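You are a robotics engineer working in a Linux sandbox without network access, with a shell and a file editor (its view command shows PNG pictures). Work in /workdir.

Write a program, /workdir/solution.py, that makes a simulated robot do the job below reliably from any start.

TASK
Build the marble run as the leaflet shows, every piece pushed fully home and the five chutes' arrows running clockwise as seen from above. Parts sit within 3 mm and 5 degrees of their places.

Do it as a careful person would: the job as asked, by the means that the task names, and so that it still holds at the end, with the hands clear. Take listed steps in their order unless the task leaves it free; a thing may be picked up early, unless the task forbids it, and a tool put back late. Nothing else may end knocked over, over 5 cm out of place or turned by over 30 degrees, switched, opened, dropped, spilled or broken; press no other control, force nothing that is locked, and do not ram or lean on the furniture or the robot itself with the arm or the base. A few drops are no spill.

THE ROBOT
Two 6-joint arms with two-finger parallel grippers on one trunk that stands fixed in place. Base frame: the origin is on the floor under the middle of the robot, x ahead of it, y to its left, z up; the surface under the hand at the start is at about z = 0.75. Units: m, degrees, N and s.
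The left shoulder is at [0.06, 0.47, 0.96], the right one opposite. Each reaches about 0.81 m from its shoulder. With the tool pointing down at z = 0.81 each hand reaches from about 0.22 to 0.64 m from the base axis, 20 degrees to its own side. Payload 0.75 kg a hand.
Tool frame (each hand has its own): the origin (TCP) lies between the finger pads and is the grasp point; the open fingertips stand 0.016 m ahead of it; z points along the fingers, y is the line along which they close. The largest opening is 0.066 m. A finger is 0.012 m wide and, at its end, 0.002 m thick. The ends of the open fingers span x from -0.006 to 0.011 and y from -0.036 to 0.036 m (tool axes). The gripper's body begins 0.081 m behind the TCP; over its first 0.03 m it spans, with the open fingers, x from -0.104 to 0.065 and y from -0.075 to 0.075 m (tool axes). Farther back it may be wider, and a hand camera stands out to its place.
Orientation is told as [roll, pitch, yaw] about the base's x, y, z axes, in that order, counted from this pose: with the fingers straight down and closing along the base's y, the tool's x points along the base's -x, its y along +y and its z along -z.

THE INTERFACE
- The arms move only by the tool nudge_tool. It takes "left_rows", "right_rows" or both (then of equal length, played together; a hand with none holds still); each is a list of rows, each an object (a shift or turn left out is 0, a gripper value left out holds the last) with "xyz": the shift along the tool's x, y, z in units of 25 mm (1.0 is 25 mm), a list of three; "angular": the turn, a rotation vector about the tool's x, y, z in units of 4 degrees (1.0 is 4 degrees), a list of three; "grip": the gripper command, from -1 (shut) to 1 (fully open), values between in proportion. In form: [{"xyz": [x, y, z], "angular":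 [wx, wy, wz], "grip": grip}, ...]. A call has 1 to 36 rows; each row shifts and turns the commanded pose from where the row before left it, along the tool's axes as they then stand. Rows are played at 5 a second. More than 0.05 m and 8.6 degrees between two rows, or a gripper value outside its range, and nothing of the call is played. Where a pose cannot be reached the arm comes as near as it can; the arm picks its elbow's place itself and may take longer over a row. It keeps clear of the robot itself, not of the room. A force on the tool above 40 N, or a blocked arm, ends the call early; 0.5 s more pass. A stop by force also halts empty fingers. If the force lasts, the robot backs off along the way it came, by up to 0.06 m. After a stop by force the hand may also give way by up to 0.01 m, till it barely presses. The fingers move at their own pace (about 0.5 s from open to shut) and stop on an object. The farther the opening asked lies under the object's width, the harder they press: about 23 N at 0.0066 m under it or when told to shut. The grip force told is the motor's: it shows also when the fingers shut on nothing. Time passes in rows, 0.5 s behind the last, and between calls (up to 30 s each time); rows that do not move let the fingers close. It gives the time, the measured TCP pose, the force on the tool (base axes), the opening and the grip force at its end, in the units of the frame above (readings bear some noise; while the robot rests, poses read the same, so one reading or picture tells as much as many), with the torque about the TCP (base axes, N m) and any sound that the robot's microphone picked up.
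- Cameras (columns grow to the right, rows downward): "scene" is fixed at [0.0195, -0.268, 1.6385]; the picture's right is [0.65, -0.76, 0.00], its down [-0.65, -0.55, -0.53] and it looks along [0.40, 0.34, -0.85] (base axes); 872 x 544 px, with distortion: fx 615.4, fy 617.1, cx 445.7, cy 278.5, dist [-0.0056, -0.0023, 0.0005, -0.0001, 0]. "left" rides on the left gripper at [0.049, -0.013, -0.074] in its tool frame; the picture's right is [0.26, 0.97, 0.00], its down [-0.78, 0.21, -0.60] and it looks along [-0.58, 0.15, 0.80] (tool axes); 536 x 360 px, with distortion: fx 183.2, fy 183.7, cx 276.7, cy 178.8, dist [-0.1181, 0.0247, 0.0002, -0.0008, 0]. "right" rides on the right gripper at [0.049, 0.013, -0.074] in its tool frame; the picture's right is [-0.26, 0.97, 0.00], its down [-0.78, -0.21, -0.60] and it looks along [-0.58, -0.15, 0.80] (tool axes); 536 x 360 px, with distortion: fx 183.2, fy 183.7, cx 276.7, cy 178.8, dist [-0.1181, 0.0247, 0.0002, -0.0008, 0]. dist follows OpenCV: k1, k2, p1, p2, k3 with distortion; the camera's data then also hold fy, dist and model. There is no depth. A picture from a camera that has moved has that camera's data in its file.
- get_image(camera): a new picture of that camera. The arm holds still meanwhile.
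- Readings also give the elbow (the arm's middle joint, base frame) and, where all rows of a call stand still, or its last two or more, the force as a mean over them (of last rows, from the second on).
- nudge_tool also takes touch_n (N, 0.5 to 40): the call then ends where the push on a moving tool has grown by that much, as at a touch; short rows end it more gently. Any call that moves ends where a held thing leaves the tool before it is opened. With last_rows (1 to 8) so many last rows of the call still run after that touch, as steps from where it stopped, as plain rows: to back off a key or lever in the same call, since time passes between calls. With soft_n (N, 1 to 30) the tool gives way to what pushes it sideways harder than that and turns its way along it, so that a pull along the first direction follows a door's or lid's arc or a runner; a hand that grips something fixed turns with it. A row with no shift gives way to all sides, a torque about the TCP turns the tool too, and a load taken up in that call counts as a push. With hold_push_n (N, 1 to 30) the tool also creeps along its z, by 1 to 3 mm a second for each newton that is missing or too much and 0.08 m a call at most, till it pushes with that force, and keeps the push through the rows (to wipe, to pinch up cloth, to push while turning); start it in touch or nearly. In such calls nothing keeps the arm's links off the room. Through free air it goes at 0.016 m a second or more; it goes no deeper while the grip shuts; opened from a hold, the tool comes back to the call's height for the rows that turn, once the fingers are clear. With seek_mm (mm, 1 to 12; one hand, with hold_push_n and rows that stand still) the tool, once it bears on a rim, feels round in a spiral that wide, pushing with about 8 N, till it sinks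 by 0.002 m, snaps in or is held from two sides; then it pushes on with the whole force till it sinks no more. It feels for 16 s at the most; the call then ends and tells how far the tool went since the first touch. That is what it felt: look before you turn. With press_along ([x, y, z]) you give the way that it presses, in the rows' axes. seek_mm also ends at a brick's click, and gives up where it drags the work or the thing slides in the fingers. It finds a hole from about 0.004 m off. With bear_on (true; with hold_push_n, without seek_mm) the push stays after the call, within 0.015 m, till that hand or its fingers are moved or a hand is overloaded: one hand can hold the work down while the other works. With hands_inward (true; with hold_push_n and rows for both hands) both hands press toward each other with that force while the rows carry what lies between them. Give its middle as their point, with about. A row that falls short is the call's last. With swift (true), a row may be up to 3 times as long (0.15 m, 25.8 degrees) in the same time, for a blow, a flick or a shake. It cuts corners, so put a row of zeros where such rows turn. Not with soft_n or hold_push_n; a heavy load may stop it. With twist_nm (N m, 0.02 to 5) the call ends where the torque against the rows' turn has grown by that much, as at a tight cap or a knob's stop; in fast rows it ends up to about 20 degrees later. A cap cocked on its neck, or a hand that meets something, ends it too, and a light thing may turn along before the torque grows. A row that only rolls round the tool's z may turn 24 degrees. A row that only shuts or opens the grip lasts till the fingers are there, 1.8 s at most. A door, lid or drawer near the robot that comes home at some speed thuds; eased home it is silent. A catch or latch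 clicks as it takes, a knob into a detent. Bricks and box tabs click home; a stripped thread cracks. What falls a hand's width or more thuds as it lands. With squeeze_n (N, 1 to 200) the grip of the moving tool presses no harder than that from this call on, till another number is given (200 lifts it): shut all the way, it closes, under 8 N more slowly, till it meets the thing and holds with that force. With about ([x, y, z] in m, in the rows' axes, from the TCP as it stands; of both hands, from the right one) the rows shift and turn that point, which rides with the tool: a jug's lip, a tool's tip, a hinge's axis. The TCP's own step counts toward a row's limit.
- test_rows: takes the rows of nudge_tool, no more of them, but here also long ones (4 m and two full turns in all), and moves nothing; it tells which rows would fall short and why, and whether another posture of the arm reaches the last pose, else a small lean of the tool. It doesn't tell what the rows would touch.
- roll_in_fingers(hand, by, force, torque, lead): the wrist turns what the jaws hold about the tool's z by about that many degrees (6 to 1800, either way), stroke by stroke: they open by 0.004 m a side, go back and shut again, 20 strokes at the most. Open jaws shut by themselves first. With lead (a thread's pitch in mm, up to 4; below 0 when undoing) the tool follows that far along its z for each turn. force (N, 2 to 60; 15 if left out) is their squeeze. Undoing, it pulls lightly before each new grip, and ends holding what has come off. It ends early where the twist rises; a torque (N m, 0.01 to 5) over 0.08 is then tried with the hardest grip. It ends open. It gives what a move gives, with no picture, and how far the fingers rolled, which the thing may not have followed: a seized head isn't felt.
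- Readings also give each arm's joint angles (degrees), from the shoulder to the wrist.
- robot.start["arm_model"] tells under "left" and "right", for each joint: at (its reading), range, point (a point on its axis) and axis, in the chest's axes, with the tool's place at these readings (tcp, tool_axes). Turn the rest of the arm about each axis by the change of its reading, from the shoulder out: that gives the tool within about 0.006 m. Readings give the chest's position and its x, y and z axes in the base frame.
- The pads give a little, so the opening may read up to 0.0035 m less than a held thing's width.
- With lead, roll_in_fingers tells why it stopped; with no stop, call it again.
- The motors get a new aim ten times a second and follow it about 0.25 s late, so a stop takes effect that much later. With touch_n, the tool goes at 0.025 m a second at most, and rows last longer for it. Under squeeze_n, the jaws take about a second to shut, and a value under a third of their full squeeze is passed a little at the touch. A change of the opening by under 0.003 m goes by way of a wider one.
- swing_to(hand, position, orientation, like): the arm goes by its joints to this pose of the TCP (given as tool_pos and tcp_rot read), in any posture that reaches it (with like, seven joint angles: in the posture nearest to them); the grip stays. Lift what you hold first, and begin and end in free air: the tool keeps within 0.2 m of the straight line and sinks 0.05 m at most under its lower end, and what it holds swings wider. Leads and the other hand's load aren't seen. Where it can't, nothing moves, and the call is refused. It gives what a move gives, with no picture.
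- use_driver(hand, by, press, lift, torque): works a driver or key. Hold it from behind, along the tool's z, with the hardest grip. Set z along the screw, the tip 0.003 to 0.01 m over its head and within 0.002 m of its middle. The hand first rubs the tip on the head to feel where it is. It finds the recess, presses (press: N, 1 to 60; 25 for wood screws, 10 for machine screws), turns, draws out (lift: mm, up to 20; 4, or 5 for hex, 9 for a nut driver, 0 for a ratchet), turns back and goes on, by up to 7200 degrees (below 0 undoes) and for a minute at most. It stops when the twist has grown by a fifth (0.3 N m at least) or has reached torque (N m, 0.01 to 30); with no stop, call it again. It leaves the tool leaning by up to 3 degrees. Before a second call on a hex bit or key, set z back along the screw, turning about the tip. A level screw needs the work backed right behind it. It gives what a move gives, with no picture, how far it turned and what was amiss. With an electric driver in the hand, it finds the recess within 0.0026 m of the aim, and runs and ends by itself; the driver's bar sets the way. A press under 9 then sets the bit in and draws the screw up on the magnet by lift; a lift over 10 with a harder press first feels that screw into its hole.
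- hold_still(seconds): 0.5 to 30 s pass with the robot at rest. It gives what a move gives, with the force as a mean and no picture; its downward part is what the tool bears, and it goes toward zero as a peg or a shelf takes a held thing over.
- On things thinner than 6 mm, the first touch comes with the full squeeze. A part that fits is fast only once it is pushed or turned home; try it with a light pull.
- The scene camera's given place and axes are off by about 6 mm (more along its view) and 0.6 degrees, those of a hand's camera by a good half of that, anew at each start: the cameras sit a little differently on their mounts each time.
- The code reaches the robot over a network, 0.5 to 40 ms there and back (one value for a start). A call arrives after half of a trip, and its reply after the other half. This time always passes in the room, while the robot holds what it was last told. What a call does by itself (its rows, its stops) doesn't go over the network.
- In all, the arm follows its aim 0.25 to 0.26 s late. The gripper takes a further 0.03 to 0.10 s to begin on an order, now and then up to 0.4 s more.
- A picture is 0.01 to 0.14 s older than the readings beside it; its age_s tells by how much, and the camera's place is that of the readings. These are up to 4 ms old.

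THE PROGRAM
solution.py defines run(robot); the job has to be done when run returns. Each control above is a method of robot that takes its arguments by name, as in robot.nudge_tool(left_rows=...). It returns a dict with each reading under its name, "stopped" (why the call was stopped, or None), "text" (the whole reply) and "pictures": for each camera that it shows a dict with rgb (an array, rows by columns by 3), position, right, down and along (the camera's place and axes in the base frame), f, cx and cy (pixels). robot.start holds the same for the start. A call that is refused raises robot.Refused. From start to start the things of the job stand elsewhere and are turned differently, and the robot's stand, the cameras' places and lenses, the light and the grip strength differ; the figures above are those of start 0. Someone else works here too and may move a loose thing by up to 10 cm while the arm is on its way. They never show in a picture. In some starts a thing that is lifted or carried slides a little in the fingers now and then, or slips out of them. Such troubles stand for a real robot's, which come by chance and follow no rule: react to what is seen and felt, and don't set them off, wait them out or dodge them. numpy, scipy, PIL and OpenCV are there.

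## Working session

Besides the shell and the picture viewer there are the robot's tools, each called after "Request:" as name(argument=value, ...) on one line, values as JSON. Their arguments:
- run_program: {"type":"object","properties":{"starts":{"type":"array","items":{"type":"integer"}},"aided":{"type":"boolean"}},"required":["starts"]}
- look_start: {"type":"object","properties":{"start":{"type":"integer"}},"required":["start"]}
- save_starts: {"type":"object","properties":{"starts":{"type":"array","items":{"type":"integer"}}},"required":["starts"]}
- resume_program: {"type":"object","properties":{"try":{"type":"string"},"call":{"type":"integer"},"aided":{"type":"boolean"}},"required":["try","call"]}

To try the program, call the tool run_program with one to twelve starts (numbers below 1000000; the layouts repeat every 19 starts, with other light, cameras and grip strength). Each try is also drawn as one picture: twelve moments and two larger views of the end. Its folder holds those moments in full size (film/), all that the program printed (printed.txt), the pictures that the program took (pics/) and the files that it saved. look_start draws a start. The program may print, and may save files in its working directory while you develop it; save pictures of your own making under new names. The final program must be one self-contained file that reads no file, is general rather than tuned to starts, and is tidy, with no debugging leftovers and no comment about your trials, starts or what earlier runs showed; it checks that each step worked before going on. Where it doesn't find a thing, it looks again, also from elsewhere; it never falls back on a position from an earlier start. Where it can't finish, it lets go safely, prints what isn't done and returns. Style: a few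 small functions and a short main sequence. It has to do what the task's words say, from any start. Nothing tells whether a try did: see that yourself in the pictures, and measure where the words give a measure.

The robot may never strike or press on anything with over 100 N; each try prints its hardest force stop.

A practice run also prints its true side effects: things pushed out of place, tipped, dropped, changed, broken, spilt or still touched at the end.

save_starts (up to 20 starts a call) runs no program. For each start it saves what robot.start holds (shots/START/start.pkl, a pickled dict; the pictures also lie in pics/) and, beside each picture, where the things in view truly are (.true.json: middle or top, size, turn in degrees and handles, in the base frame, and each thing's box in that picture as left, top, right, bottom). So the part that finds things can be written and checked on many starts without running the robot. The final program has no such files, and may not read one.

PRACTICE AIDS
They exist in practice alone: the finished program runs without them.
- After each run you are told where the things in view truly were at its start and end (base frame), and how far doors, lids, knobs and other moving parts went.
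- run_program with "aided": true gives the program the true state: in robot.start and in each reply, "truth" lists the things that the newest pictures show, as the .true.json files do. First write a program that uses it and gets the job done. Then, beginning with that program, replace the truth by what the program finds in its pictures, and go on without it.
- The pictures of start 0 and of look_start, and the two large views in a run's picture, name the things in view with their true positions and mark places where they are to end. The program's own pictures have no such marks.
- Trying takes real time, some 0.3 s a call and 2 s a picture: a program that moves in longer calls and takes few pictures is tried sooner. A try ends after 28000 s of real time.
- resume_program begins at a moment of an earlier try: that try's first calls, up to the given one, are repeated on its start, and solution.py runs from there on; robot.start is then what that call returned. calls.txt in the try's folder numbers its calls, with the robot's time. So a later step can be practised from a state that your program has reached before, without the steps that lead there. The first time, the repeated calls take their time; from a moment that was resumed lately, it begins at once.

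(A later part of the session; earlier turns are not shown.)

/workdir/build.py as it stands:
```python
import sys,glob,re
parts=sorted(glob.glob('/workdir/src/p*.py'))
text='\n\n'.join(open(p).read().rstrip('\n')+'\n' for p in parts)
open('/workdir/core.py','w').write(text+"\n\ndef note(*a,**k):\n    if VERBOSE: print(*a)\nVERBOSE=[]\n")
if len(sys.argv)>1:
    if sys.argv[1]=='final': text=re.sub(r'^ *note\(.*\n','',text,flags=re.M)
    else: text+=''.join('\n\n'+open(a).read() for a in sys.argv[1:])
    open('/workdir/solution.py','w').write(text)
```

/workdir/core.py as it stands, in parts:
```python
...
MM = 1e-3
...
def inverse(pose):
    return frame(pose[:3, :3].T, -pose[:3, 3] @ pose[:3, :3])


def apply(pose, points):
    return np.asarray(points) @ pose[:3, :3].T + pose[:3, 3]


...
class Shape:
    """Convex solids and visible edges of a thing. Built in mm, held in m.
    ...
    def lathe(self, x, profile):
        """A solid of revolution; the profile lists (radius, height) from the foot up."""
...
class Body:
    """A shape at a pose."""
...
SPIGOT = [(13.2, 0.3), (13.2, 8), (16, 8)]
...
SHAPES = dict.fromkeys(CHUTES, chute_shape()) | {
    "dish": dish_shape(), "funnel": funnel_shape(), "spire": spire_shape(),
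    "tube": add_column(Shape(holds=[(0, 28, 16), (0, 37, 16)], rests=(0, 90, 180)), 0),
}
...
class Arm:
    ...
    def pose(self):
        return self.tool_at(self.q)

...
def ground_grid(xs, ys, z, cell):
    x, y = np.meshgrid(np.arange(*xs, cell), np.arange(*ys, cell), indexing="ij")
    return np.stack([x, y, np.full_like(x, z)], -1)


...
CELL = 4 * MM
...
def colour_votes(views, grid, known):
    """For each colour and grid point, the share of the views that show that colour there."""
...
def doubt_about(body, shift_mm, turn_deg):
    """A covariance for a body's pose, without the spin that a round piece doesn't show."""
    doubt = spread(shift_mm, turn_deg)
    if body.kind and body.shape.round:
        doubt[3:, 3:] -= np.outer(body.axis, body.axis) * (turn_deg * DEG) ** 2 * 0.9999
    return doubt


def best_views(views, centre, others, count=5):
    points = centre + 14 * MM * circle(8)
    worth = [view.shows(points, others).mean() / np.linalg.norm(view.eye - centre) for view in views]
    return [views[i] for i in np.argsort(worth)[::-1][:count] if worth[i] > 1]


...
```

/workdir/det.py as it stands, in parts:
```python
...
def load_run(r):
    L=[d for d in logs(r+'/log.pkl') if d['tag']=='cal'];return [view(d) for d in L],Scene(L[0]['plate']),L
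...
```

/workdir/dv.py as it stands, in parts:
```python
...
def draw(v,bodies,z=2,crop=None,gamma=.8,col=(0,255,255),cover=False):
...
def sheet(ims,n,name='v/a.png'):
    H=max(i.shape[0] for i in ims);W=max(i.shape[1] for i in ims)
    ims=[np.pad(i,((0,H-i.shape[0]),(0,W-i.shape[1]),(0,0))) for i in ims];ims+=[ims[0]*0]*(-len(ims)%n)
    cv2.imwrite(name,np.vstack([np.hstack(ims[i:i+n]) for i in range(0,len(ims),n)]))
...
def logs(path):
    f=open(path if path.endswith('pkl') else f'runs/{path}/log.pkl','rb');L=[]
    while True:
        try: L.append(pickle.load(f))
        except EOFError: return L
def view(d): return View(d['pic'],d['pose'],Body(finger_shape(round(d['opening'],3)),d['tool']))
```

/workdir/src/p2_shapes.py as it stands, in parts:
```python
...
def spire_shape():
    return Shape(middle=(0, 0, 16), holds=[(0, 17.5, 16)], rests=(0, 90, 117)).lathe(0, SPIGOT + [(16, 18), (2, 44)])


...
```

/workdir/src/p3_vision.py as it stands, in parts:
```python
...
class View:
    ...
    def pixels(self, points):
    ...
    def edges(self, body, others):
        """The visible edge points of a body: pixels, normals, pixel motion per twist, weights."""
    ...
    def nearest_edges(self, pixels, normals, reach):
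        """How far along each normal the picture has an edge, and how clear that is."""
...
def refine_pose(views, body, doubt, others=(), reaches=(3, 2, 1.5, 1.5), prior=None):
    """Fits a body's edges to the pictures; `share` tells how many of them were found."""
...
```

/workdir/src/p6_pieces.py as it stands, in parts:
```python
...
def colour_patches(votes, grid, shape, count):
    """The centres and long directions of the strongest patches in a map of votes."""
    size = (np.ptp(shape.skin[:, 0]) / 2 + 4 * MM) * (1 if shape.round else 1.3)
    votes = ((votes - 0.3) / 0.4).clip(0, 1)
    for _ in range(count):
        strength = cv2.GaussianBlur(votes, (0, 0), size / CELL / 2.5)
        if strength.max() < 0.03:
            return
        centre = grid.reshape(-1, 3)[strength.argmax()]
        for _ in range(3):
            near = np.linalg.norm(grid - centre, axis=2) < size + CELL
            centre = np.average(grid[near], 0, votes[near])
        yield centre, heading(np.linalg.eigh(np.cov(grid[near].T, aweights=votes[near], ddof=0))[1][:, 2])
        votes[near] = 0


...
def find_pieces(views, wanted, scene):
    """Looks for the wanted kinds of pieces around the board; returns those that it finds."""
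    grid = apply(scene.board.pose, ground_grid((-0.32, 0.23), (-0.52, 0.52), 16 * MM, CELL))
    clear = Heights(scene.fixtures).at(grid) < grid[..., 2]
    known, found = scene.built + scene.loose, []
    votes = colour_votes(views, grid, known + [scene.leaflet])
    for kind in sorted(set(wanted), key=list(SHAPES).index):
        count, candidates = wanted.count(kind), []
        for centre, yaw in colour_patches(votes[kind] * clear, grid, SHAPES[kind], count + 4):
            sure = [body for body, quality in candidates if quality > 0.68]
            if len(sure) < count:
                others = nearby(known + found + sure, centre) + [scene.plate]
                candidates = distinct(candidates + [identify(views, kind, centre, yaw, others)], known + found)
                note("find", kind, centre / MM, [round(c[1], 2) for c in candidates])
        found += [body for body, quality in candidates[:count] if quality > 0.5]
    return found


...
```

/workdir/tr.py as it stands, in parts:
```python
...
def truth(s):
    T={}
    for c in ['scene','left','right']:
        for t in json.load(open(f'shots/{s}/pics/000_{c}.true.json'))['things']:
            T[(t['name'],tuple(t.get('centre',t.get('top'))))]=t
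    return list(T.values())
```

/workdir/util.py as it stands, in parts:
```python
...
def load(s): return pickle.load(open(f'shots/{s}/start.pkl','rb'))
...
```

```bash
cd /workdir; cat xdev.py x2.py x4.py; echo ------; cat dv.py det.py tr.py util.py
```

```text
import pickle,time,sys
np.set_printoptions(suppress=True,precision=2,linewidth=220,legacy="1.25")
class Spy:
    def __init__(s,robot): s.r=robot;s.start=robot.start;s.Refused=robot.Refused;s.truth=robot.start.get('truth');s.n=0;s.seen={};s.f=open('log.pkl','wb')
    def __getattr__(s,k):
        def f(**kw):
            o=getattr(s.r,k)(**kw);s.n+=1
            if k=='get_image':
                s.truth=o.get('truth')
                for t in s.truth or (): s.seen[t['name']]=t
            extra=[l for l in o['text'].split('\n') if not l.startswith(('left_','right_','time_s','chest','left joints','right joints','taken'))]
            if extra: print('   #',s.n,extra)
            return o
        return f
def kind_of(name):
    for k in list(CHUTES)+['tube','dish','funnel','spire']:
        if k in name: return k
def truth_body(t):
    k=kind_of(t['name']);R=rotation(Z*t['yaw']*DEG)
    return Body(SHAPES[k],frame(R,t['centre']-R@[.04085*(k=='dish'),0,.022]),k)
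def keep(robot,tag,view,arm,**kw):
    pickle.dump(dict(tag=tag,n=robot.n,pic=view.picture,pose=view.pose,tool=arm.pose,opening=arm.opening,truth=robot.truth,**kw),robot.f);robot.f.flush()
def setup(robot,which=(0,1)):
    base=[t for t in robot.start['truth'] if t['name']=='marble run base']
    robot=Spy(robot);arms=[Arm(robot,h) for h in ('left','right')]
    for a in arms: a.swing(a.joints_for(rest_pose(a)))
    plate=seek_plate(arms);stand=Body(stand_shape(),plate)
    for i in which: vs=calibrate(arms[i],stand)
    return robot,arms,stand
def G(a,b,c=None): return gap(a,b,b[:3,3] if c is None else c)/np.repeat([MM,DEG],3)
def truth_frame(a,plate):
    p=apply(inverse(a.foot),plate[:3,3]);r=np.round((p-[.52,.03,.756])/.025)*.025+[.52,.03,.756];print('true plate',r*1e3,(p-r)*1e3)
    return plate@inverse(frame(np.eye(3),r))
def run(robot):
    robot,arms,stand=setup(robot,(1,));a=arms[1];plate=stand.pose
    W=truth_frame(a,plate)
    things=[truth_body(t) for t in robot.start['truth'] if kind_of(t['name']) and t['tilt']<8]
    things=[t.at(W@t.pose) for t in things]
    tubes=sorted([t for t in things if t.kind=='tube'],key=lambda t:np.linalg.norm(t.centre-[.42,-.3,.78]))
    P=inverse(plate);built=[stand]
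    for n,(tube,(hx,hy,lev),off) in enumerate(zip(tubes,[(-.05,-.05,0),(-.05,-.05,1),(-.05,-.05,2),(-.05,-.05,3)],[1.5,0,2,3.5])):
        others=[t for t in things if t is not tube]+[stand];things.remove(tube)
        def grasp(t,tilt=28):
            R=tool_axes(heading(t.centre-a.shoulder),tilt*DEG);return frame(R,t.pose[:3,3]+.031*Z-R@[.003,0,.005])
        g=grasp(tube);a.move(shifted(g,.12*Z),shifted(g,-.04*g[:3,2]),opening=.052)
        v=a.look();keep(robot,'hover',v,a);D=np.diag(np.array([3*MM,3*MM,1*MM,.5*DEG,.5*DEG,1e-5])**2)
        f=locate([v],tube,D,others);print('TUBE',n,G(f.body.pose,tube.pose),f.share,f.count);tube=f.body
        g=grasp(tube);a.move(g,pace=.4);a.settle(g,1*MM,3);print('at grasp',G(a.pose,g))
        a.grip(0);print('closed',a.opening,a.reply['right_grasp_force'],G(a.pose,g));held=inverse(a.pose)@tube.pose;held[1,3]=0
        a.move(shifted(g,(.1+lev*.036)*Z),pace=.7)
        seat=plate@frame(np.eye(3),(hx,hy,.008+lev*.036));seat[:3,:3]=rotation((heading(seat[:3,3]-a.shoulder)-heading(tube.centre-a.shoulder))*Z)@tube.pose[:3,:3]
        if lev: seat[:3,3]=built[-1].pose[:3,3]+.036*built[-1].axis
        a.move(shifted(seat@inverse(held),.08*Z),shifted(seat@inverse(held),.025*Z))
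        def inhand(tag):
            v=a.look();keep(robot,tag,v,a,plate=plate,held=held)
            f=locate([v],tube.at(a.pose@held),np.diag(np.array([1.5*MM,1.5*MM,1.5*MM,3*DEG,3*DEG,1e-5])**2),built)
            t=min([t for t in robot.truth if 'tube' in t['name']],key=lambda t:np.linalg.norm(apply(W,t['centre'])-f.body.centre))
            print('  inhand',tag,G(inverse(a.pose)@f.body.pose,held,np.array([.003,0,.005])),round(f.share,2),round(f.count),'vis',apply(P,f.body.centre)/MM,'true',apply(P@W,t['centre'])/MM,t['tilt'],robot.seen.get('marble run base',{}).get('centre'))
            return inverse(a.pose)@f.body.pose,v
        held,v=inhand('above')
        f=locate([v],built[-1],spread(1.5,.1),[tube.at(a.pose@held)]);print('  socket',G(f.body.pose,built[-1].pose,seat[:3,3]),f.share,f.count)
        seat=f.body.pose@inverse(built[-1].pose)@seat
        home=seat@inverse(held);aim=shifted(home,off*MM*Y)
        def show(tag): print('   ',tag,G(a.pose@held,seat),a.force,a.opening,a.reply['right_grasp_force'])
        a.move(shifted(aim,.012*Z),pace=.3);show('12');a.settle(shifted(aim,.010*Z),.7*MM,3);show('10')
        try:
            for z in (8,6,3,0): a.command(a.aims_for([a.joints_for(shifted(aim,z*MM*Z))]*3));show(z)
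            inhand('down')
            q=a.joints_for(aim)
            for F in (3,8,15): a.command([q+a.lead(q,a.direction)-a.chain(q)[1][:,2]*F/STIFFNESS]*3);show('F%d'%F)
            held,v=inhand('pushed')
            q=a.q
            for F in (0,-6,-12,-18,0,15,0) if n==1 else (0,): a.command([q+a.lead(q,0*q)-a.chain(q)[1][:,2]*F/STIFFNESS]*3);show('F%d'%F)
        except Stopped as e: print('STOP',e);return
        a.grip(.052);held,v=inhand('open');built.append(tube.at(a.pose@held))
        a.move(shifted(a.pose,-.04*a.pose[:3,2]),pace=.4);keep(robot,'after',a.look(),a,plate=plate);a.move(shifted(a.pose,.05*Z))
def run(robot):
    robot=Spy(robot);arms=[Arm(robot,h) for h in ('left','right')]
    for a in arms: a.swing(a.joints_for(rest_pose(a)))
    plate=seek_plate(arms);stand=Body(stand_shape(),plate)
    for a in arms:
        qs=[];pic=a.picture
        def spy(): qs.append(a.q);return pic()
        a.picture=spy;vs=calibrate(a,stand);a.picture=pic
        for v,q in zip(vs,qs):
            pickle.dump(dict(tag='cal',arm=a.name,q=q,errors=a.errors,pic=v.picture,pose=v.pose,tool=a.tool_at(q),opening=a.opening,plate=plate),robot.f)
    robot.f.flush()
    T=[t for t in robot.seen.values() if kind_of(t['name'])]
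    if 1:
        W=truth_frame(arms[0],plate)
        for t in T:
            if kind_of(t['name']) in ('funnel','dish','spire','yellow') or t['tilt']>30:
                c=apply(W,t['centre']);a=arms[int(c[1]<0)]
                for az,tilt,d,h in ((0,5,-.02,.075),(-60,45,.05,.075),(20,42,.05,.075),(80,45,.05,.075)):
                    az=heading(c-a.shoulder)+az*DEG*a.side;g=frame(tool_axes(az,tilt*DEG),[c[0]-d*np.cos(az),c[1]-d*np.sin(az),BOARD_TOP+h])
                    if a.leeway(g)<5*DEG or np.isnan(a.path([shifted(g,.05*Z),g],1)).any() or apply(g,[0,0,-.2])[0]<.2: continue
                    a.move(shifted(g,.05*Z),g);keep(robot,'close',a.look(),a,plate=plate,W=W,thing=t);a.move(shifted(g,.06*Z))
                a.move(rest_pose(a))
------
from core import *
import pickle
np.set_printoptions(suppress=True,precision=2,linewidth=220,legacy="1.25")
def draw(v,bodies,z=2,crop=None,gamma=.8,col=(0,255,255),cover=False):
    im=(255*(v.picture['rgb'][:,:,::-1]/255.)**gamma).astype(np.uint8)
    if cover: im[v.covered>0,2]=120
    im=cv2.resize(im,None,fx=z,fy=z,interpolation=cv2.INTER_CUBIC)
    for b in bodies:
        for u in (v.edges(b,[o for o in bodies if o is not b])[0]+.5)*z-.5: cv2.circle(im,tuple(np.round(u).astype(int)),1 if z>1.5 else 0,col,-1)
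    if crop is not None:
        x,y,w,h=[int(round(a*z)) for a in crop];im=np.pad(im,((h,h),(w,w),(0,0)))[y+h:y+2*h,x+w:x+2*w]
    return im
def sheet(ims,n,name='v/a.png'):
    H=max(i.shape[0] for i in ims);W=max(i.shape[1] for i in ims)
    ims=[np.pad(i,((0,H-i.shape[0]),(0,W-i.shape[1]),(0,0))) for i in ims];ims+=[ims[0]*0]*(-len(ims)%n)
    cv2.imwrite(name,np.vstack([np.hstack(ims[i:i+n]) for i in range(0,len(ims),n)]))
def kind_of(name):
    for k in list(CHUTES)+['tube','dish','funnel','spire']:
        if k in name: return k
def truth_body(t):
    k=kind_of(t['name']);R=rotation(Z*t['yaw']*DEG)
    return Body(SHAPES[k],frame(R,t['centre']-R@[.04085*(k=='dish'),0,.022]),k)
def logs(path):
    f=open(path if path.endswith('pkl') else f'runs/{path}/log.pkl','rb');L=[]
    while True:
        try: L.append(pickle.load(f))
        except EOFError: return L
def view(d): return View(d['pic'],d['pose'],Body(finger_shape(round(d['opening'],3)),d['tool']))
from dv import *
import glob,sys,time
from tr import truth
ALL=list(CHUTES)+['dish','funnel','spire']+['tube']*10
def load_run(r):
    L=[d for d in logs(r+'/log.pkl') if d['tag']=='cal'];return [view(d) for d in L],Scene(L[0]['plate']),L
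if __name__=='__main__':
  if len(sys.argv)>2: VERBOSE.append(1)
  for r in sorted(glob.glob('runs/'+sys.argv[1])):
    V,sc,L=load_run(r);t=time.process_time();F=find_pieces(V,ALL,sc);t=time.process_time()-t
    pickle.dump([(b.kind,b.pose) for b in F],open(r+'/found.pkl','wb'))
    T=truth(int(r.split('start')[1])%19);P=inverse(sc.plate.pose)
    y=[b for b in F if b.kind=='purple'][0];off=np.round(([t_ for t_ in T if 'purple' in t_['name']][0]['centre']-apply(P,y.centre))*100)/100;off[2]=.756
    out=[]
    for tt in T:
        k=kind_of(tt['name']);c=lambda b:apply(P@b.pose,[.04085*(k=='dish'),0,.022])+off
        C=[b for b in F if b.kind==k]
        if not C: out.append(k+' MISSING');continue
        b=min(C,key=lambda b:np.linalg.norm(c(b)-tt['centre']));e=np.linalg.norm(c(b)-tt['centre'])/MM;dt=angle_between(b.axis,Z)/DEG-tt['tilt']
        dy=0 if b.shape.round else (heading((P@b.pose)[:,0])/DEG-tt['yaw']+180)%360-180
        if e>2.5 or abs(dt)>4 or abs(dy)>3: out.append(f"{k}{tt['centre']} e{e:.0f} tilt{dt:.0f} yaw{dy:.0f}")
    print(r,len(F),'%.1fs'%t,out,[(b.kind,round(angle_between(b.axis,Z)/DEG)) for b in F if b.kind in('spire','funnel')])
import json,glob
def truth(s):
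    T={}
    for c in ['scene','left','right']:
        for t in json.load(open(f'shots/{s}/pics/000_{c}.true.json'))['things']:
            T[(t['name'],tuple(t.get('centre',t.get('top'))))]=t
    return list(T.values())
import numpy as np, cv2, pickle, json
def load(s): return pickle.load(open(f'shots/{s}/start.pkl','rb'))
def proj(p,X):
    X=np.asarray(X,float)
    R=np.array([p['right'],p['down'],p['along']])
    c=(X-p['position'])@R.T
    x=c[...,0]/c[...,2];y=c[...,1]/c[...,2]
    k1,k2,p1,p2,k3=p['dist']
    r2=x*x+y*y
    g=1+k1*r2+k2*r2**2+k3*r2**3
    xd=x*g+2*p1*x*y+p2*(r2+2*x*x);yd=y*g+p1*(r2+2*y*y)+2*p2*x*y
    return np.stack([p['f']*xd+p['cx'],p['fy']*yd+p['cy']],-1)
def top(p,z=0.76,res=0.0016,xr=(0.15,0.8),yr=(-0.42,0.52)):
    xs=np.arange(xr[1],xr[0],-res);ys=np.arange(yr[1],yr[0],-res)
    X=np.stack(list(np.meshgrid(xs,ys,indexing='ij'))+[np.full((len(xs),len(ys)),z)],-1)
    uv=proj(p,X).astype(np.float32)
    return cv2.remap(p['rgb'][:,:,::-1],uv[...,0],uv[...,1],cv2.INTER_LINEAR)
```

View /workdir/start0/pics/000_scene.png

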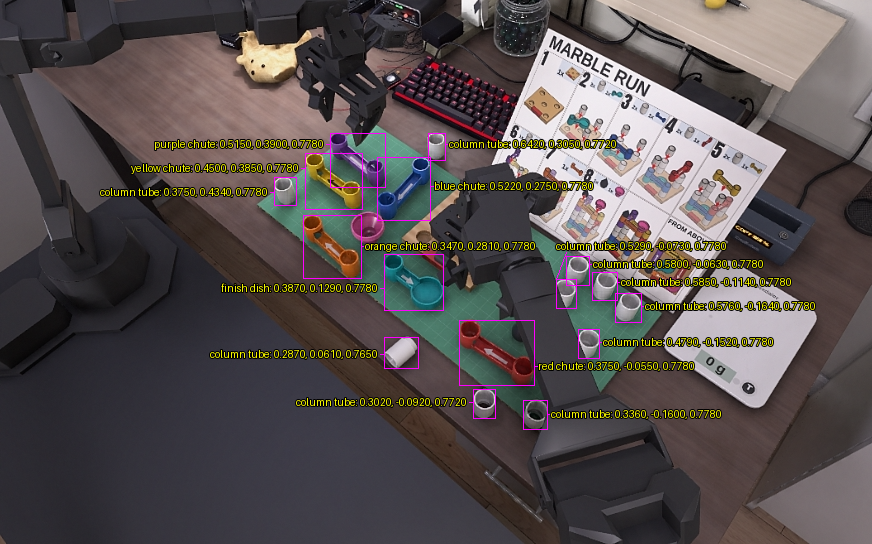

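```bash
cd /workdir; export OMP_NUM_THREADS=1; python det.py '012_start2' v | grep -A0 -E "find tube|runs" ; python det.py '012_start12' v | grep -E "find tube|runs"
```

```text
find tube [643.93 109.19 772.  ] [0.88]
--
find tube [538.28 351.43 772.  ] [0.88, 0.33]
--
find tube [ 577.59 -138.36  772.  ] [0.88, 0.78, 0.33]
--
find tube [ 583.5  -200.69  772.  ] [0.9, 0.88, 0.78, 0.33]
--
find tube [ 463.02 -220.44  772.  ] [0.9, 0.9, 0.88, 0.78, 0.33]
--
find tube [596.94 302.32 772.  ] [0.9, 0.9, 0.88, 0.78, 0.33, 0.25]
--
find tube [ 455.77 -295.17  772.  ] [0.9, 0.9, 0.88, 0.83, 0.78, 0.33, 0.25]
--
find tube [383.94 -46.78 772.  ] [0.94, 0.9, 0.9, 0.88, 0.83, 0.78, 0.33, 0.25]
--
find tube [422.58 128.13 772.  ] [0.94, 0.9, 0.9, 0.88, 0.87, 0.83, 0.78, 0.33, 0.25]
--
find tube [594.1  391.86 772.  ] [0.94, 0.9, 0.9, 0.88, 0.87, 0.83, 0.78, 0.33, 0.32, 0.25]
--
find tube [ 567.21 -263.46  772.  ] [0.94, 0.9, 0.9, 0.9, 0.88, 0.87, 0.83, 0.78, 0.33, 0.32, 0.25]
--
find tube [576.72 339.91 772.  ] [0.94, 0.9, 0.9, 0.9, 0.88, 0.87, 0.83, 0.78, 0.33, 0.32, 0.25, 0.22]
--
find tube [630.13 310.21 772.  ] [0.94, 0.9, 0.9, 0.9, 0.88, 0.87, 0.83, 0.78, 0.33, 0.32, 0.25, 0.22, 0.15]
--
find tube [560.47 421.15 772.  ] [0.94, 0.9, 0.9, 0.9, 0.88, 0.87, 0.83, 0.78, 0.33, 0.32, 0.25, 0.22, 0.16, 0.15]
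runs/012_start2 16 7.5s ['tube[0.317, -0.109, 0.772] e102 tilt1 yaw0', 'tube[0.311, -0.181, 0.772] e156 tilt1 yaw0'] [('funnel', 1), ('spire', 1)]
find tube [654.7  234.67 772.  ] [0.86]
find tube [ 573.81 -120.25  772.  ] [0.86, 0.83]
find tube [531.43 -40.85 772.  ] [0.86, 0.83, 0.83]
find tube [ 506.97 -117.58  772.  ] [0.9, 0.86, 0.83, 0.83]
find tube [636.47 478.48 772.  ] [0.9, 0.86, 0.83, 0.83, 0.28]
find tube [266.29  31.86 772.  ] [0.91, 0.9, 0.86, 0.83, 0.83, 0.28]
find tube [638.29 410.36 772.  ] [0.91, 0.9, 0.86, 0.83, 0.83, 0.28, 0.21]
find tube [655.52 368.93 772.  ] [0.91, 0.9, 0.86, 0.83, 0.83, 0.28, 0.22, 0.21]
find tube [537.32 191.   772.  ] [0.93, 0.91, 0.9, 0.86, 0.83, 0.83, 0.28, 0.22, 0.21]
find tube [367.61 -64.84 772.  ] [0.93, 0.91, 0.9, 0.86, 0.86, 0.83, 0.83, 0.28, 0.22, 0.21]
find tube [ 512.93 -186.65  772.  ] [0.93, 0.91, 0.9, 0.89, 0.86, 0.86, 0.83, 0.83, 0.28, 0.22, 0.21]
find tube [ 583.81 -222.44  772.  ] [0.93, 0.91, 0.9, 0.89, 0.86, 0.86, 0.83, 0.83, 0.75, 0.28, 0.22, 0.21]
find tube [693.3  448.91 772.  ] [0.93, 0.91, 0.9, 0.89, 0.86, 0.86, 0.83, 0.83, 0.75, 0.28, 0.23, 0.22, 0.21]
find tube [668.03 334.76 772.  ] [0.93, 0.91, 0.9, 0.89, 0.86, 0.86, 0.83, 0.83, 0.75, 0.28, 0.25, 0.23, 0.21]
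runs/012_start12 17 6.3s ['tube[0.34, 0.185, 0.778] e178 tilt91 yaw0'] [('funnel', 0), ('spire', 2)]
```

```bash
cd /workdir; export OMP_NUM_THREADS=1; cat > vt.py <<'E'
from det import *
ims=[]
for r in sys.argv[1:]:
    V,sc,L=load_run('runs/'+r)
    grid = apply(sc.board.pose, ground_grid((-0.32, 0.23), (-0.52, 0.52), 16 * MM, CELL))
    votes=colour_votes(V,grid,[sc.leaflet])
    a=(votes['tube'][::-1,::-1].clip(0,1)*255).astype(np.uint8)
    a=cv2.resize(np.dstack([a]*3),None,fx=2,fy=2)
    ims+= [a,draw(V[9 if '12_start12' in r else 19],[],1),draw(V[8 if '12_start12' in r else 18],[],1)]
sheet(ims,3)
E
python vt.py 012_start2 012_start12
```

```text
(no output)
```

View /workdir/v/a.png

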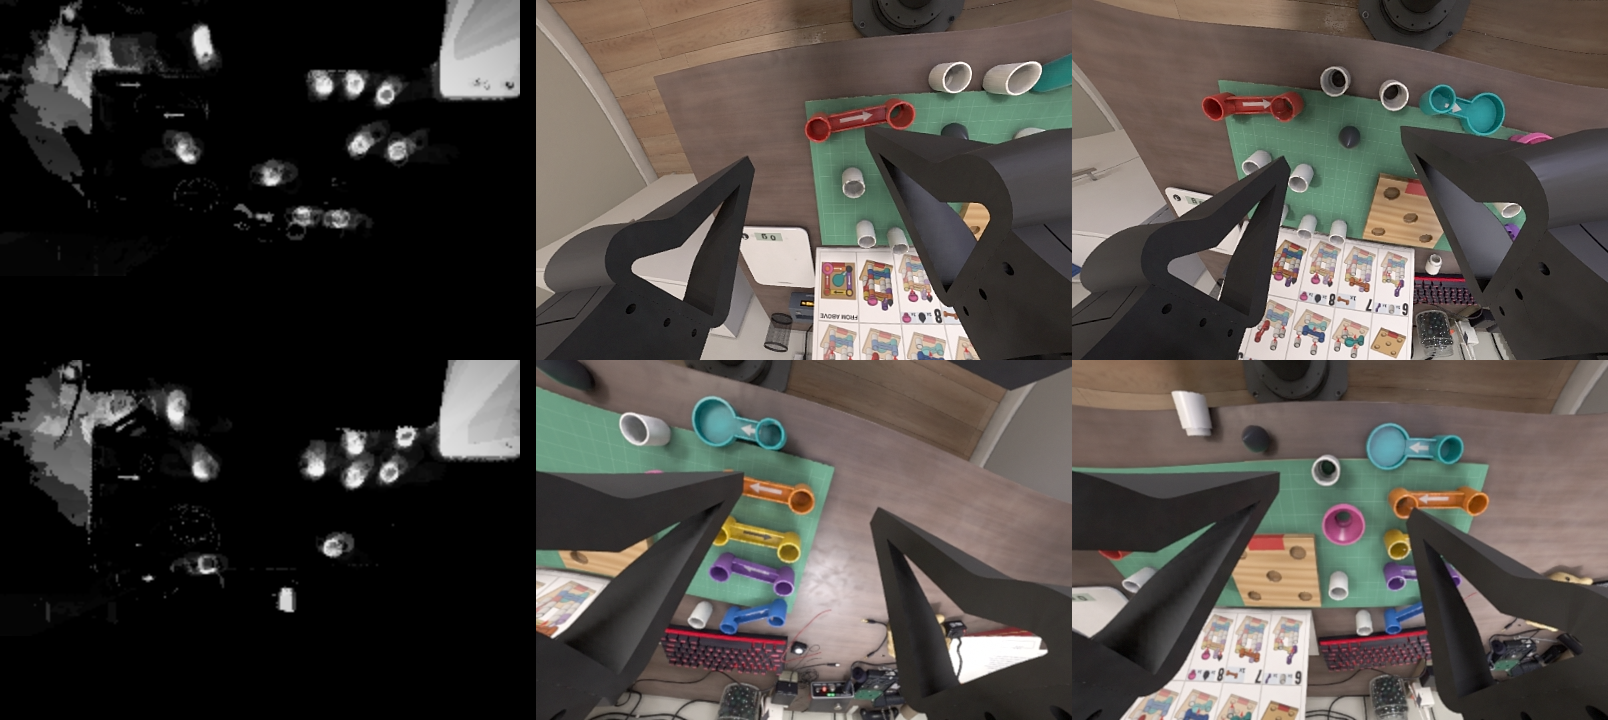

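```bash
cd /workdir; export OMP_NUM_THREADS=1; python - <<'E'
import re
p='src/p6_pieces.py';s=open(p).read()
s=s.replace("""    votes = ((votes - 0.3) / 0.4).clip(0, 1)
""","""    votes = ((cv2.morphologyEx(votes, cv2.MORPH_TOPHAT, np.ones((int(2.4 * size / CELL),) * 2)) - 0.25) / 0.4).clip(0, 1)
""").replace("count + 4","2 * count + 3")
open(p,'w').write(s)
E
python build.py; (python det.py '012_start[0-9]' > d1.txt &  python det.py '01[23]_start1[1-9]' > d2.txt; wait); cat d1.txt d2.txt
```

```text
runs/012_start0 18 8.4s [] [('funnel', 1), ('spire', 2)]
runs/012_start1 18 4.5s [] [('funnel', 1), ('spire', 1)]
runs/012_start2 18 9.7s [] [('funnel', 1), ('spire', 1)]
runs/012_start4 18 2.6s [] [('funnel', 0), ('spire', 1)]
runs/012_start9 18 2.8s [] [('funnel', 0), ('spire', 1)]
runs/012_start11 18 8.1s ['blue[0.53, 0.285, 0.778] e3 tilt1 yaw0'] [('funnel', 0), ('spire', 119)]
runs/012_start12 18 7.5s [] [('funnel', 0), ('spire', 2)]
runs/012_start13 18 9.9s ['tube[0.574, -0.15, 0.778] e3 tilt1 yaw0', 'tube[0.58, -0.276, 0.778] e4 tilt1 yaw0'] [('funnel', 64), ('spire', 1)]
runs/012_start14 18 6.3s [] [('funnel', 69), ('spire', 1)]
runs/013_start14 18 3.0s [] [('funnel', 69), ('spire', 1)]
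runs/013_start15 18 2.4s [] [('funnel', 0), ('spire', 1)]
```

```bash
cd /workdir; export OMP_NUM_THREADS=1; cat > sp.py <<'E'
from det import *
ims=[]
for r in ['013_start14','013_start15','012_start11','012_start2']:
    V,sc,L=load_run('runs/'+r)
    F=[Body(SHAPES[k],p,k) for k,p in pickle.load(open('runs/'+r+'/found.pkl','rb'))]
    b=[f for f in F if f.kind=='spire'][0]
    V+=[view(d) for d in logs('runs/'+r+'/log.pkl') if d['tag']=='close']
    print(r,apply(inverse(sc.plate.pose),b.pose[:3,3])/MM)
    for v in best_views(V,b.centre,[f for f in F if f is not b],5):
        u=v.pixels(b.centre);d=np.linalg.norm(v.eye-b.centre);w=int(14/d)
        f=refine_pose([v],b,doubt_about(b,1,1))
        ims.append(cv2.resize(draw(v,[f.body],4,(u[0]-w/2,u[1]-w/2,w,w),gamma=.55),(300,300)))
sheet(ims,5)
E
python sp.py
```

```text
013_start14 [-125.74  -83.89    0.89]
013_start15 [ -87.56 -200.26    0.64]
012_start11 [-246.48  -99.35   17.29]
012_start2 [-135.12 -135.01    0.32]
```

View /workdir/v/a.png

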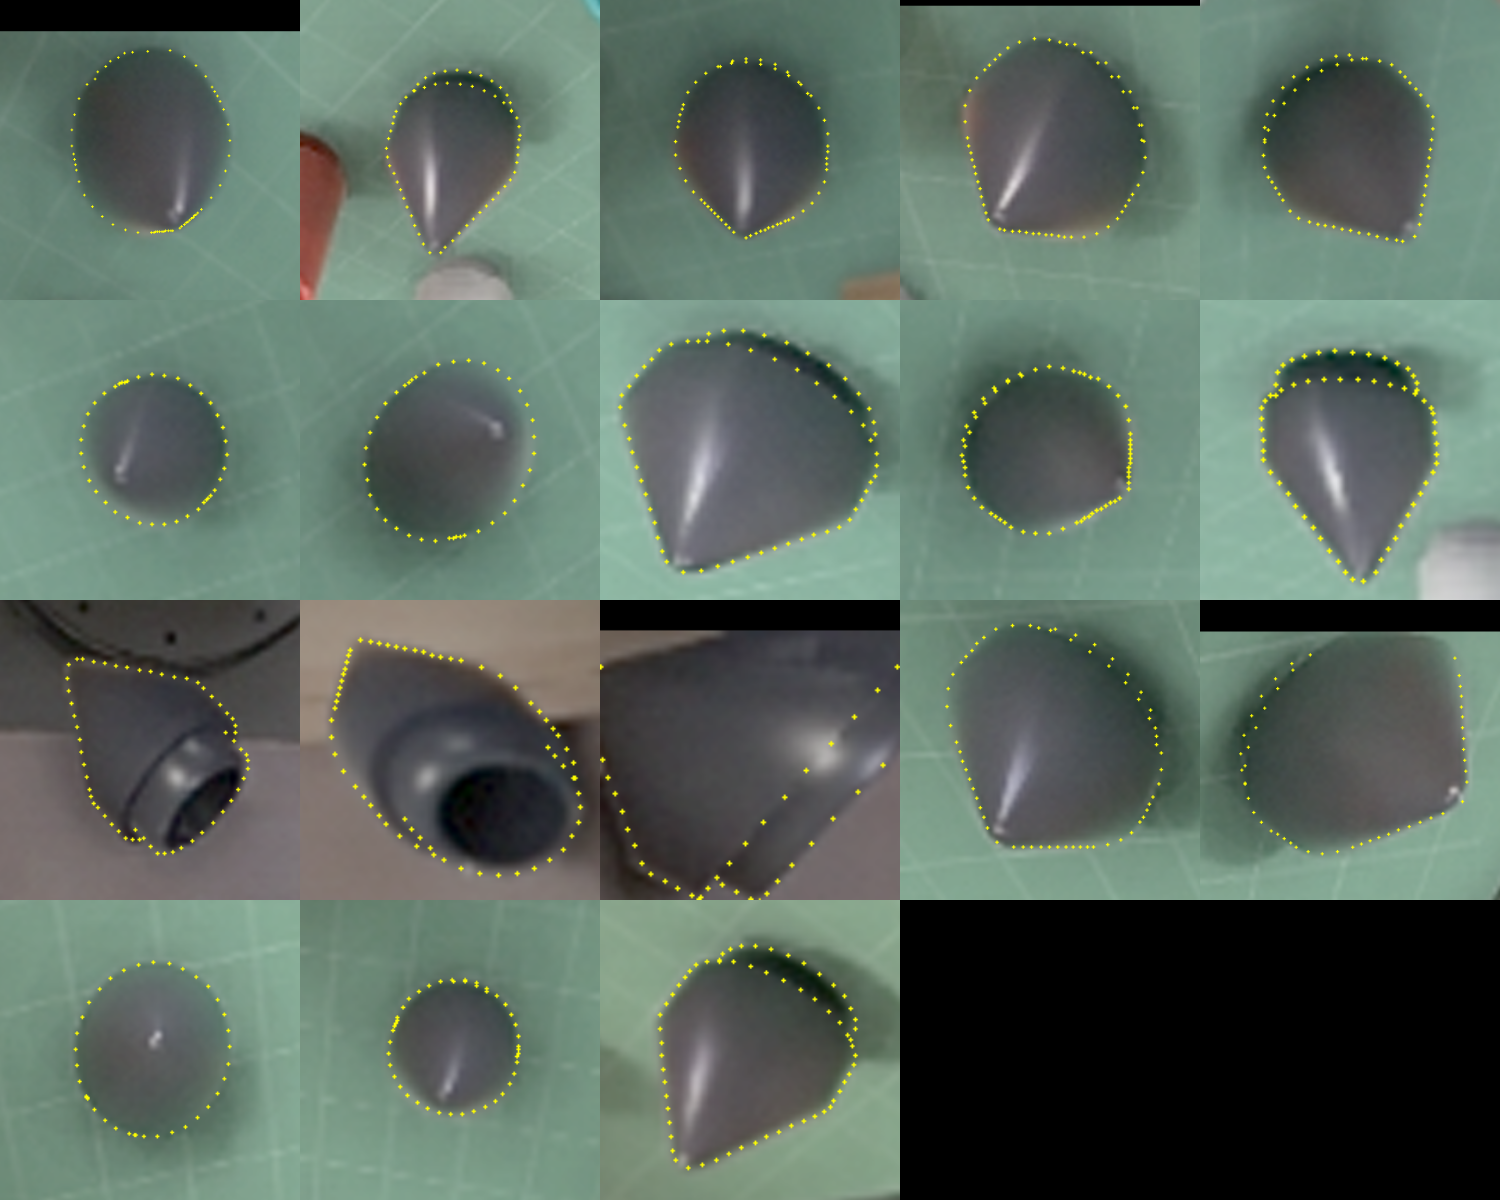

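```bash
cd /workdir; export OMP_NUM_THREADS=1; cat > sp2.py <<'E'
from det import *
D=[]
for r in ['013_start14','013_start15','012_start2','012_start0','012_start4']:
    V,sc,L=load_run('runs/'+r)
    F=[Body(SHAPES[k],p,k) for k,p in pickle.load(open('runs/'+r+'/found.pkl','rb'))]
    b=[f for f in F if f.kind=='spire'][0]
    V+=[view(d) for d in logs('runs/'+r+'/log.pkl') if d['tag']=='close']
    D.append((b,best_views(V,b.centre,[f for f in F if f is not b],7)))
for h in (14,16,17,18,20):
  o=[]
  for rt,ht in ((1,44),(1.5,44),(2,44),(1,43),(2,43)):
    s=Shape(middle=(0,0,16)).lathe(0,SPIGOT+[(16,h),(rt,ht)]);e=[];z=[]
    for b,V in D:
        f=refine_pose(V,Body(s,b.pose,'spire'),doubt_about(b,2,1));z.append(f.body.pose[2,3]-.756)
        for v in V:
            g=refine_pose([v],f.body,doubt_about(b,.5,.1))
            p,n,m,w=v.edges(g.body,[]);off,c=v.nearest_edges(p,n,2);e+=list(np.minimum(abs(off),1))
    o.append((round(np.mean(e),3),round(np.mean(z)/MM,1)))
  print(h,o)
E
python sp2.py; python - <<'E'
from tr import truth
import numpy as np
for s in range(19):
    T=truth(s)
    print(s,len(T),' '.join(f"{t['name'].split()[0][:3]}({t['centre'][0]:.2f},{t['centre'][1]:.2f},y{t['yaw']:.0f})" for t in T if 'chute' in t['name'] or 'dish' in t['name']),'|',[(t['name'][:8],np.round(t['centre'],2).tolist(),round(t['tilt'])) for t in T if t['tilt']>3])
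E
```

```text
14 [(0.478, 0.7), (0.448, 0.4), (0.424, 0.1), (0.496, 0.7), (0.445, 0.4)]
16 [(0.421, 0.4), (0.385, 0.2), (0.368, -0.1), (0.462, 0.5), (0.382, 0.2)]
17 [(0.409, 0.1), (0.376, -0.1), (0.358, -0.3), (0.453, 0.2), (0.384, -0.0)]
18 [(0.425, -0.1), (0.396, -0.3), (0.383, -0.6), (0.461, -0.1), (0.4, -0.3)]
20 [(0.479, -0.5), (0.464, -0.7), (0.461, -1.0), (0.502, -0.4), (0.469, -0.6)]
0 16 fin(0.39,0.13,y-87) blu(0.52,0.28,y-175) red(0.38,-0.06,y93) yel(0.45,0.39,y88) pur(0.52,0.39,y-92) ora(0.35,0.28,y85) | [('column t', [0.29, 0.06, 0.76], 90)]
1 16 fin(0.41,-0.07,y4) blu(0.63,0.23,y-88) red(0.42,-0.20,y93) yel(0.42,0.19,y-175) pur(0.53,0.33,y-140) ora(0.41,0.32,y108) | [('purple c', [0.53, 0.33, 0.78], 4), ('orange c', [0.42, 0.32, 0.78], 5), ('column t', [0.33, -0.18, 0.76], 90), ('column t', [0.32, 0.07, 0.76], 90)]
2 16 fin(0.32,-0.01,y89) blu(0.58,0.23,y-88) red(0.35,-0.29,y96) yel(0.46,0.29,y-97) pur(0.52,0.15,y90) ora(0.35,0.26,y-110) | [('finish d', [0.32, -0.01, 0.77], 19), ('yellow c', [0.46, 0.29, 0.78], 4), ('column t', [0.66, 0.09, 0.76], 90)]
3 16 fin(0.36,-0.05,y-47) blu(0.61,0.23,y-171) red(0.32,-0.27,y110) yel(0.43,0.25,y-94) pur(0.50,0.23,y83) ora(0.38,0.23,y-87) | [('blue chu', [0.61, 0.23, 0.78], 4), ('red chut', [0.32, -0.27, 0.78], 5)]
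4 16 fin(0.30,-0.05,y20) blu(0.53,0.18,y-88) red(0.32,-0.36,y178) yel(0.40,0.18,y88) pur(0.47,0.19,y-92) ora(0.33,0.18,y-87) | [('finish d', [0.3, -0.05, 0.78], 6), ('column t', [0.62, 0.05, 0.77], 91)]
5 16 fin(0.39,0.03,y-87) blu(0.66,0.18,y91) red(0.35,-0.10,y-34) yel(0.45,0.28,y88) pur(0.52,0.29,y-92) ora(0.38,0.36,y-88) | [('red chut', [0.35, -0.1, 0.78], 4), ('orange c', [0.38, 0.36, 0.78], 4), ('column t', [0.27, -0.18, 0.76], 90)]
6 16 fin(0.39,0.01,y6) blu(0.63,0.28,y-88) red(0.40,-0.06,y175) yel(0.43,0.28,y177) pur(0.56,0.29,y-92) ora(0.43,0.38,y104) | [('finish d', [0.39, 0.01, 0.78], 6), ('red chut', [0.4, -0.06, 0.78], 5), ('orange c', [0.43, 0.38, 0.78], 5)]
7 16 fin(0.39,-0.02,y-87) blu(0.58,0.23,y-88) red(0.43,-0.20,y4) yel(0.45,0.23,y88) pur(0.52,0.24,y-92) ora(0.35,0.13,y-91) | [('column t', [0.28, -0.01, 0.76], 90)]
8 16 fin(0.39,-0.02,y-87) blu(0.58,0.23,y-88) red(0.38,-0.20,y93) yel(0.45,0.23,y88) pur(0.52,0.24,y-92) ora(0.34,0.28,y27) | [('orange c', [0.34, 0.28, 0.78], 4), ('column t', [0.66, 0.1, 0.76], 90)]
9 16 fin(0.36,0.08,y-71) blu(0.65,0.25,y95) red(0.38,-0.31,y-89) yel(0.41,0.32,y111) pur(0.51,0.16,y-49) ora(0.32,0.32,y-101) | [('yellow c', [0.41, 0.32, 0.78], 5), ('column t', [0.27, -0.23, 0.77], 91)]
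10 16 fin(0.35,0.09,y162) blu(0.58,0.39,y-88) red(0.38,-0.06,y93) yel(0.45,0.39,y88) pur(0.50,0.39,y-90) ora(0.34,0.35,y-27) | [('orange c', [0.34, 0.35, 0.78], 4)]
11 16 fin(0.28,0.01,y65) blu(0.53,0.28,y-88) red(0.33,-0.15,y93) yel(0.40,0.28,y88) pur(0.47,0.24,y92) ora(0.26,0.25,y-95) | [('finish d', [0.28, 0.01, 0.78], 6), ('column t', [0.26, -0.23, 0.77], 17), ('column t', [0.34, 0.37, 0.78], 4)]
12 16 fin(0.31,0.29,y-89) blu(0.62,0.35,y121) red(0.41,-0.20,y32) yel(0.45,0.34,y88) pur(0.52,0.34,y-92) ora(0.38,0.34,y-87) | [('blue chu', [0.62, 0.35, 0.78], 4), ('column t', [0.27, 0.02, 0.77], 91)]
13 16 fin(0.34,-0.04,y118) blu(0.58,0.23,y-88) red(0.38,-0.20,y93) yel(0.45,0.23,y88) pur(0.52,0.24,y-92) ora(0.38,0.23,y-87) | []
14 16 fin(0.30,0.06,y145) blu(0.59,0.26,y-110) red(0.33,-0.15,y93) yel(0.37,0.28,y-120) pur(0.47,0.29,y-92) ora(0.23,0.37,y85) | [('blue chu', [0.59, 0.26, 0.77], 90), ('orange c', [0.23, 0.37, 0.77], 90)]
15 16 fin(0.39,-0.07,y-87) blu(0.58,0.18,y-88) red(0.36,-0.36,y-85) yel(0.45,0.18,y88) pur(0.52,0.19,y-92) ora(0.35,0.25,y-63) | [('orange c', [0.35, 0.25, 0.78], 4)]
16 16 fin(0.38,0.03,y101) blu(0.58,0.28,y-88) red(0.32,-0.20,y-71) yel(0.45,0.28,y88) pur(0.52,0.29,y-92) ora(0.39,0.30,y100) | [('red chut', [0.32, -0.2, 0.78], 4)]
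17 16 fin(0.36,-0.01,y61) blu(0.58,0.23,y-88) red(0.38,-0.20,y93) yel(0.45,0.23,y88) pur(0.52,0.24,y-92) ora(0.35,0.27,y-6) | [('orange c', [0.35, 0.27, 0.78], 4)]
18 16 fin(0.35,-0.04,y18) blu(0.58,0.18,y93) red(0.34,-0.27,y154) yel(0.45,0.23,y88) pur(0.52,0.27,y-91) ora(0.33,0.26,y-76) | [('finish d', [0.35, -0.04, 0.78], 6), ('red chut', [0.34, -0.27, 0.78], 5), ('orange c', [0.33, 0.26, 0.78], 4), ('column t', [0.27, -0.13, 0.76], 90)]
```

```bash
cd /workdir; sed -i 's/SPIGOT + \[(16, 18), (2, 44)\]/SPIGOT + [(16, 17), (2, 44)]/' src/p2_shapes.py; ls runs/013_start14 runs/013_start14/film; python - <<'E'
import cv2,glob
for f in sorted(glob.glob('/workdir/runs/013_start14/film/*')): print(f,cv2.imread(f).shape)
E
```

```text
runs/013_start14:
calls.txt
film
film.png
found.pkl
log.pkl
pics
printed.txt
solution.py

runs/013_start14/film:
00_0s.png
01_12s.png
02_27s.png
03_42s.png
04_58s.png
05_73s.png
06_91s.png
07_103s.png
08_122s.png
09_139s.png
10_157s.png
11_169s.png
/workdir/runs/013_start14/film/00_0s.png (400, 640, 3)
/workdir/runs/013_start14/film/01_12s.png (400, 640, 3)
/workdir/runs/013_start14/film/02_27s.png (400, 640, 3)
/workdir/runs/013_start14/film/03_42s.png (400, 640, 3)
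/workdir/runs/013_start14/film/04_58s.png (400, 640, 3)
/workdir/runs/013_start14/film/05_73s.png (400, 640, 3)
/workdir/runs/013_start14/film/06_91s.png (400, 640, 3)
/workdir/runs/013_start14/film/07_103s.png (400, 640, 3)
/workdir/runs/013_start14/film/08_122s.png (400, 640, 3)
/workdir/runs/013_start14/film/09_139s.png (400, 640, 3)
/workdir/runs/013_start14/film/10_157s.png (400, 640, 3)
/workdir/runs/013_start14/film/11_169s.png (400, 640, 3)
```

```bash
cd /workdir; export OMP_NUM_THREADS=1; python build.py; cat > hb.py <<'E'
from dv import *
import glob
fs=sorted(glob.glob('/workdir/runs/013_start14/film/*'))
sheet([cv2.resize((255*(cv2.imread(fs[i])[0:330,100:600]/255.)**.55).astype(np.uint8),None,fx=1.05,fy=1.05) for i in (1,3,7,8,9,10)],3)
E
python hb.py
```

```text
(no output)
```

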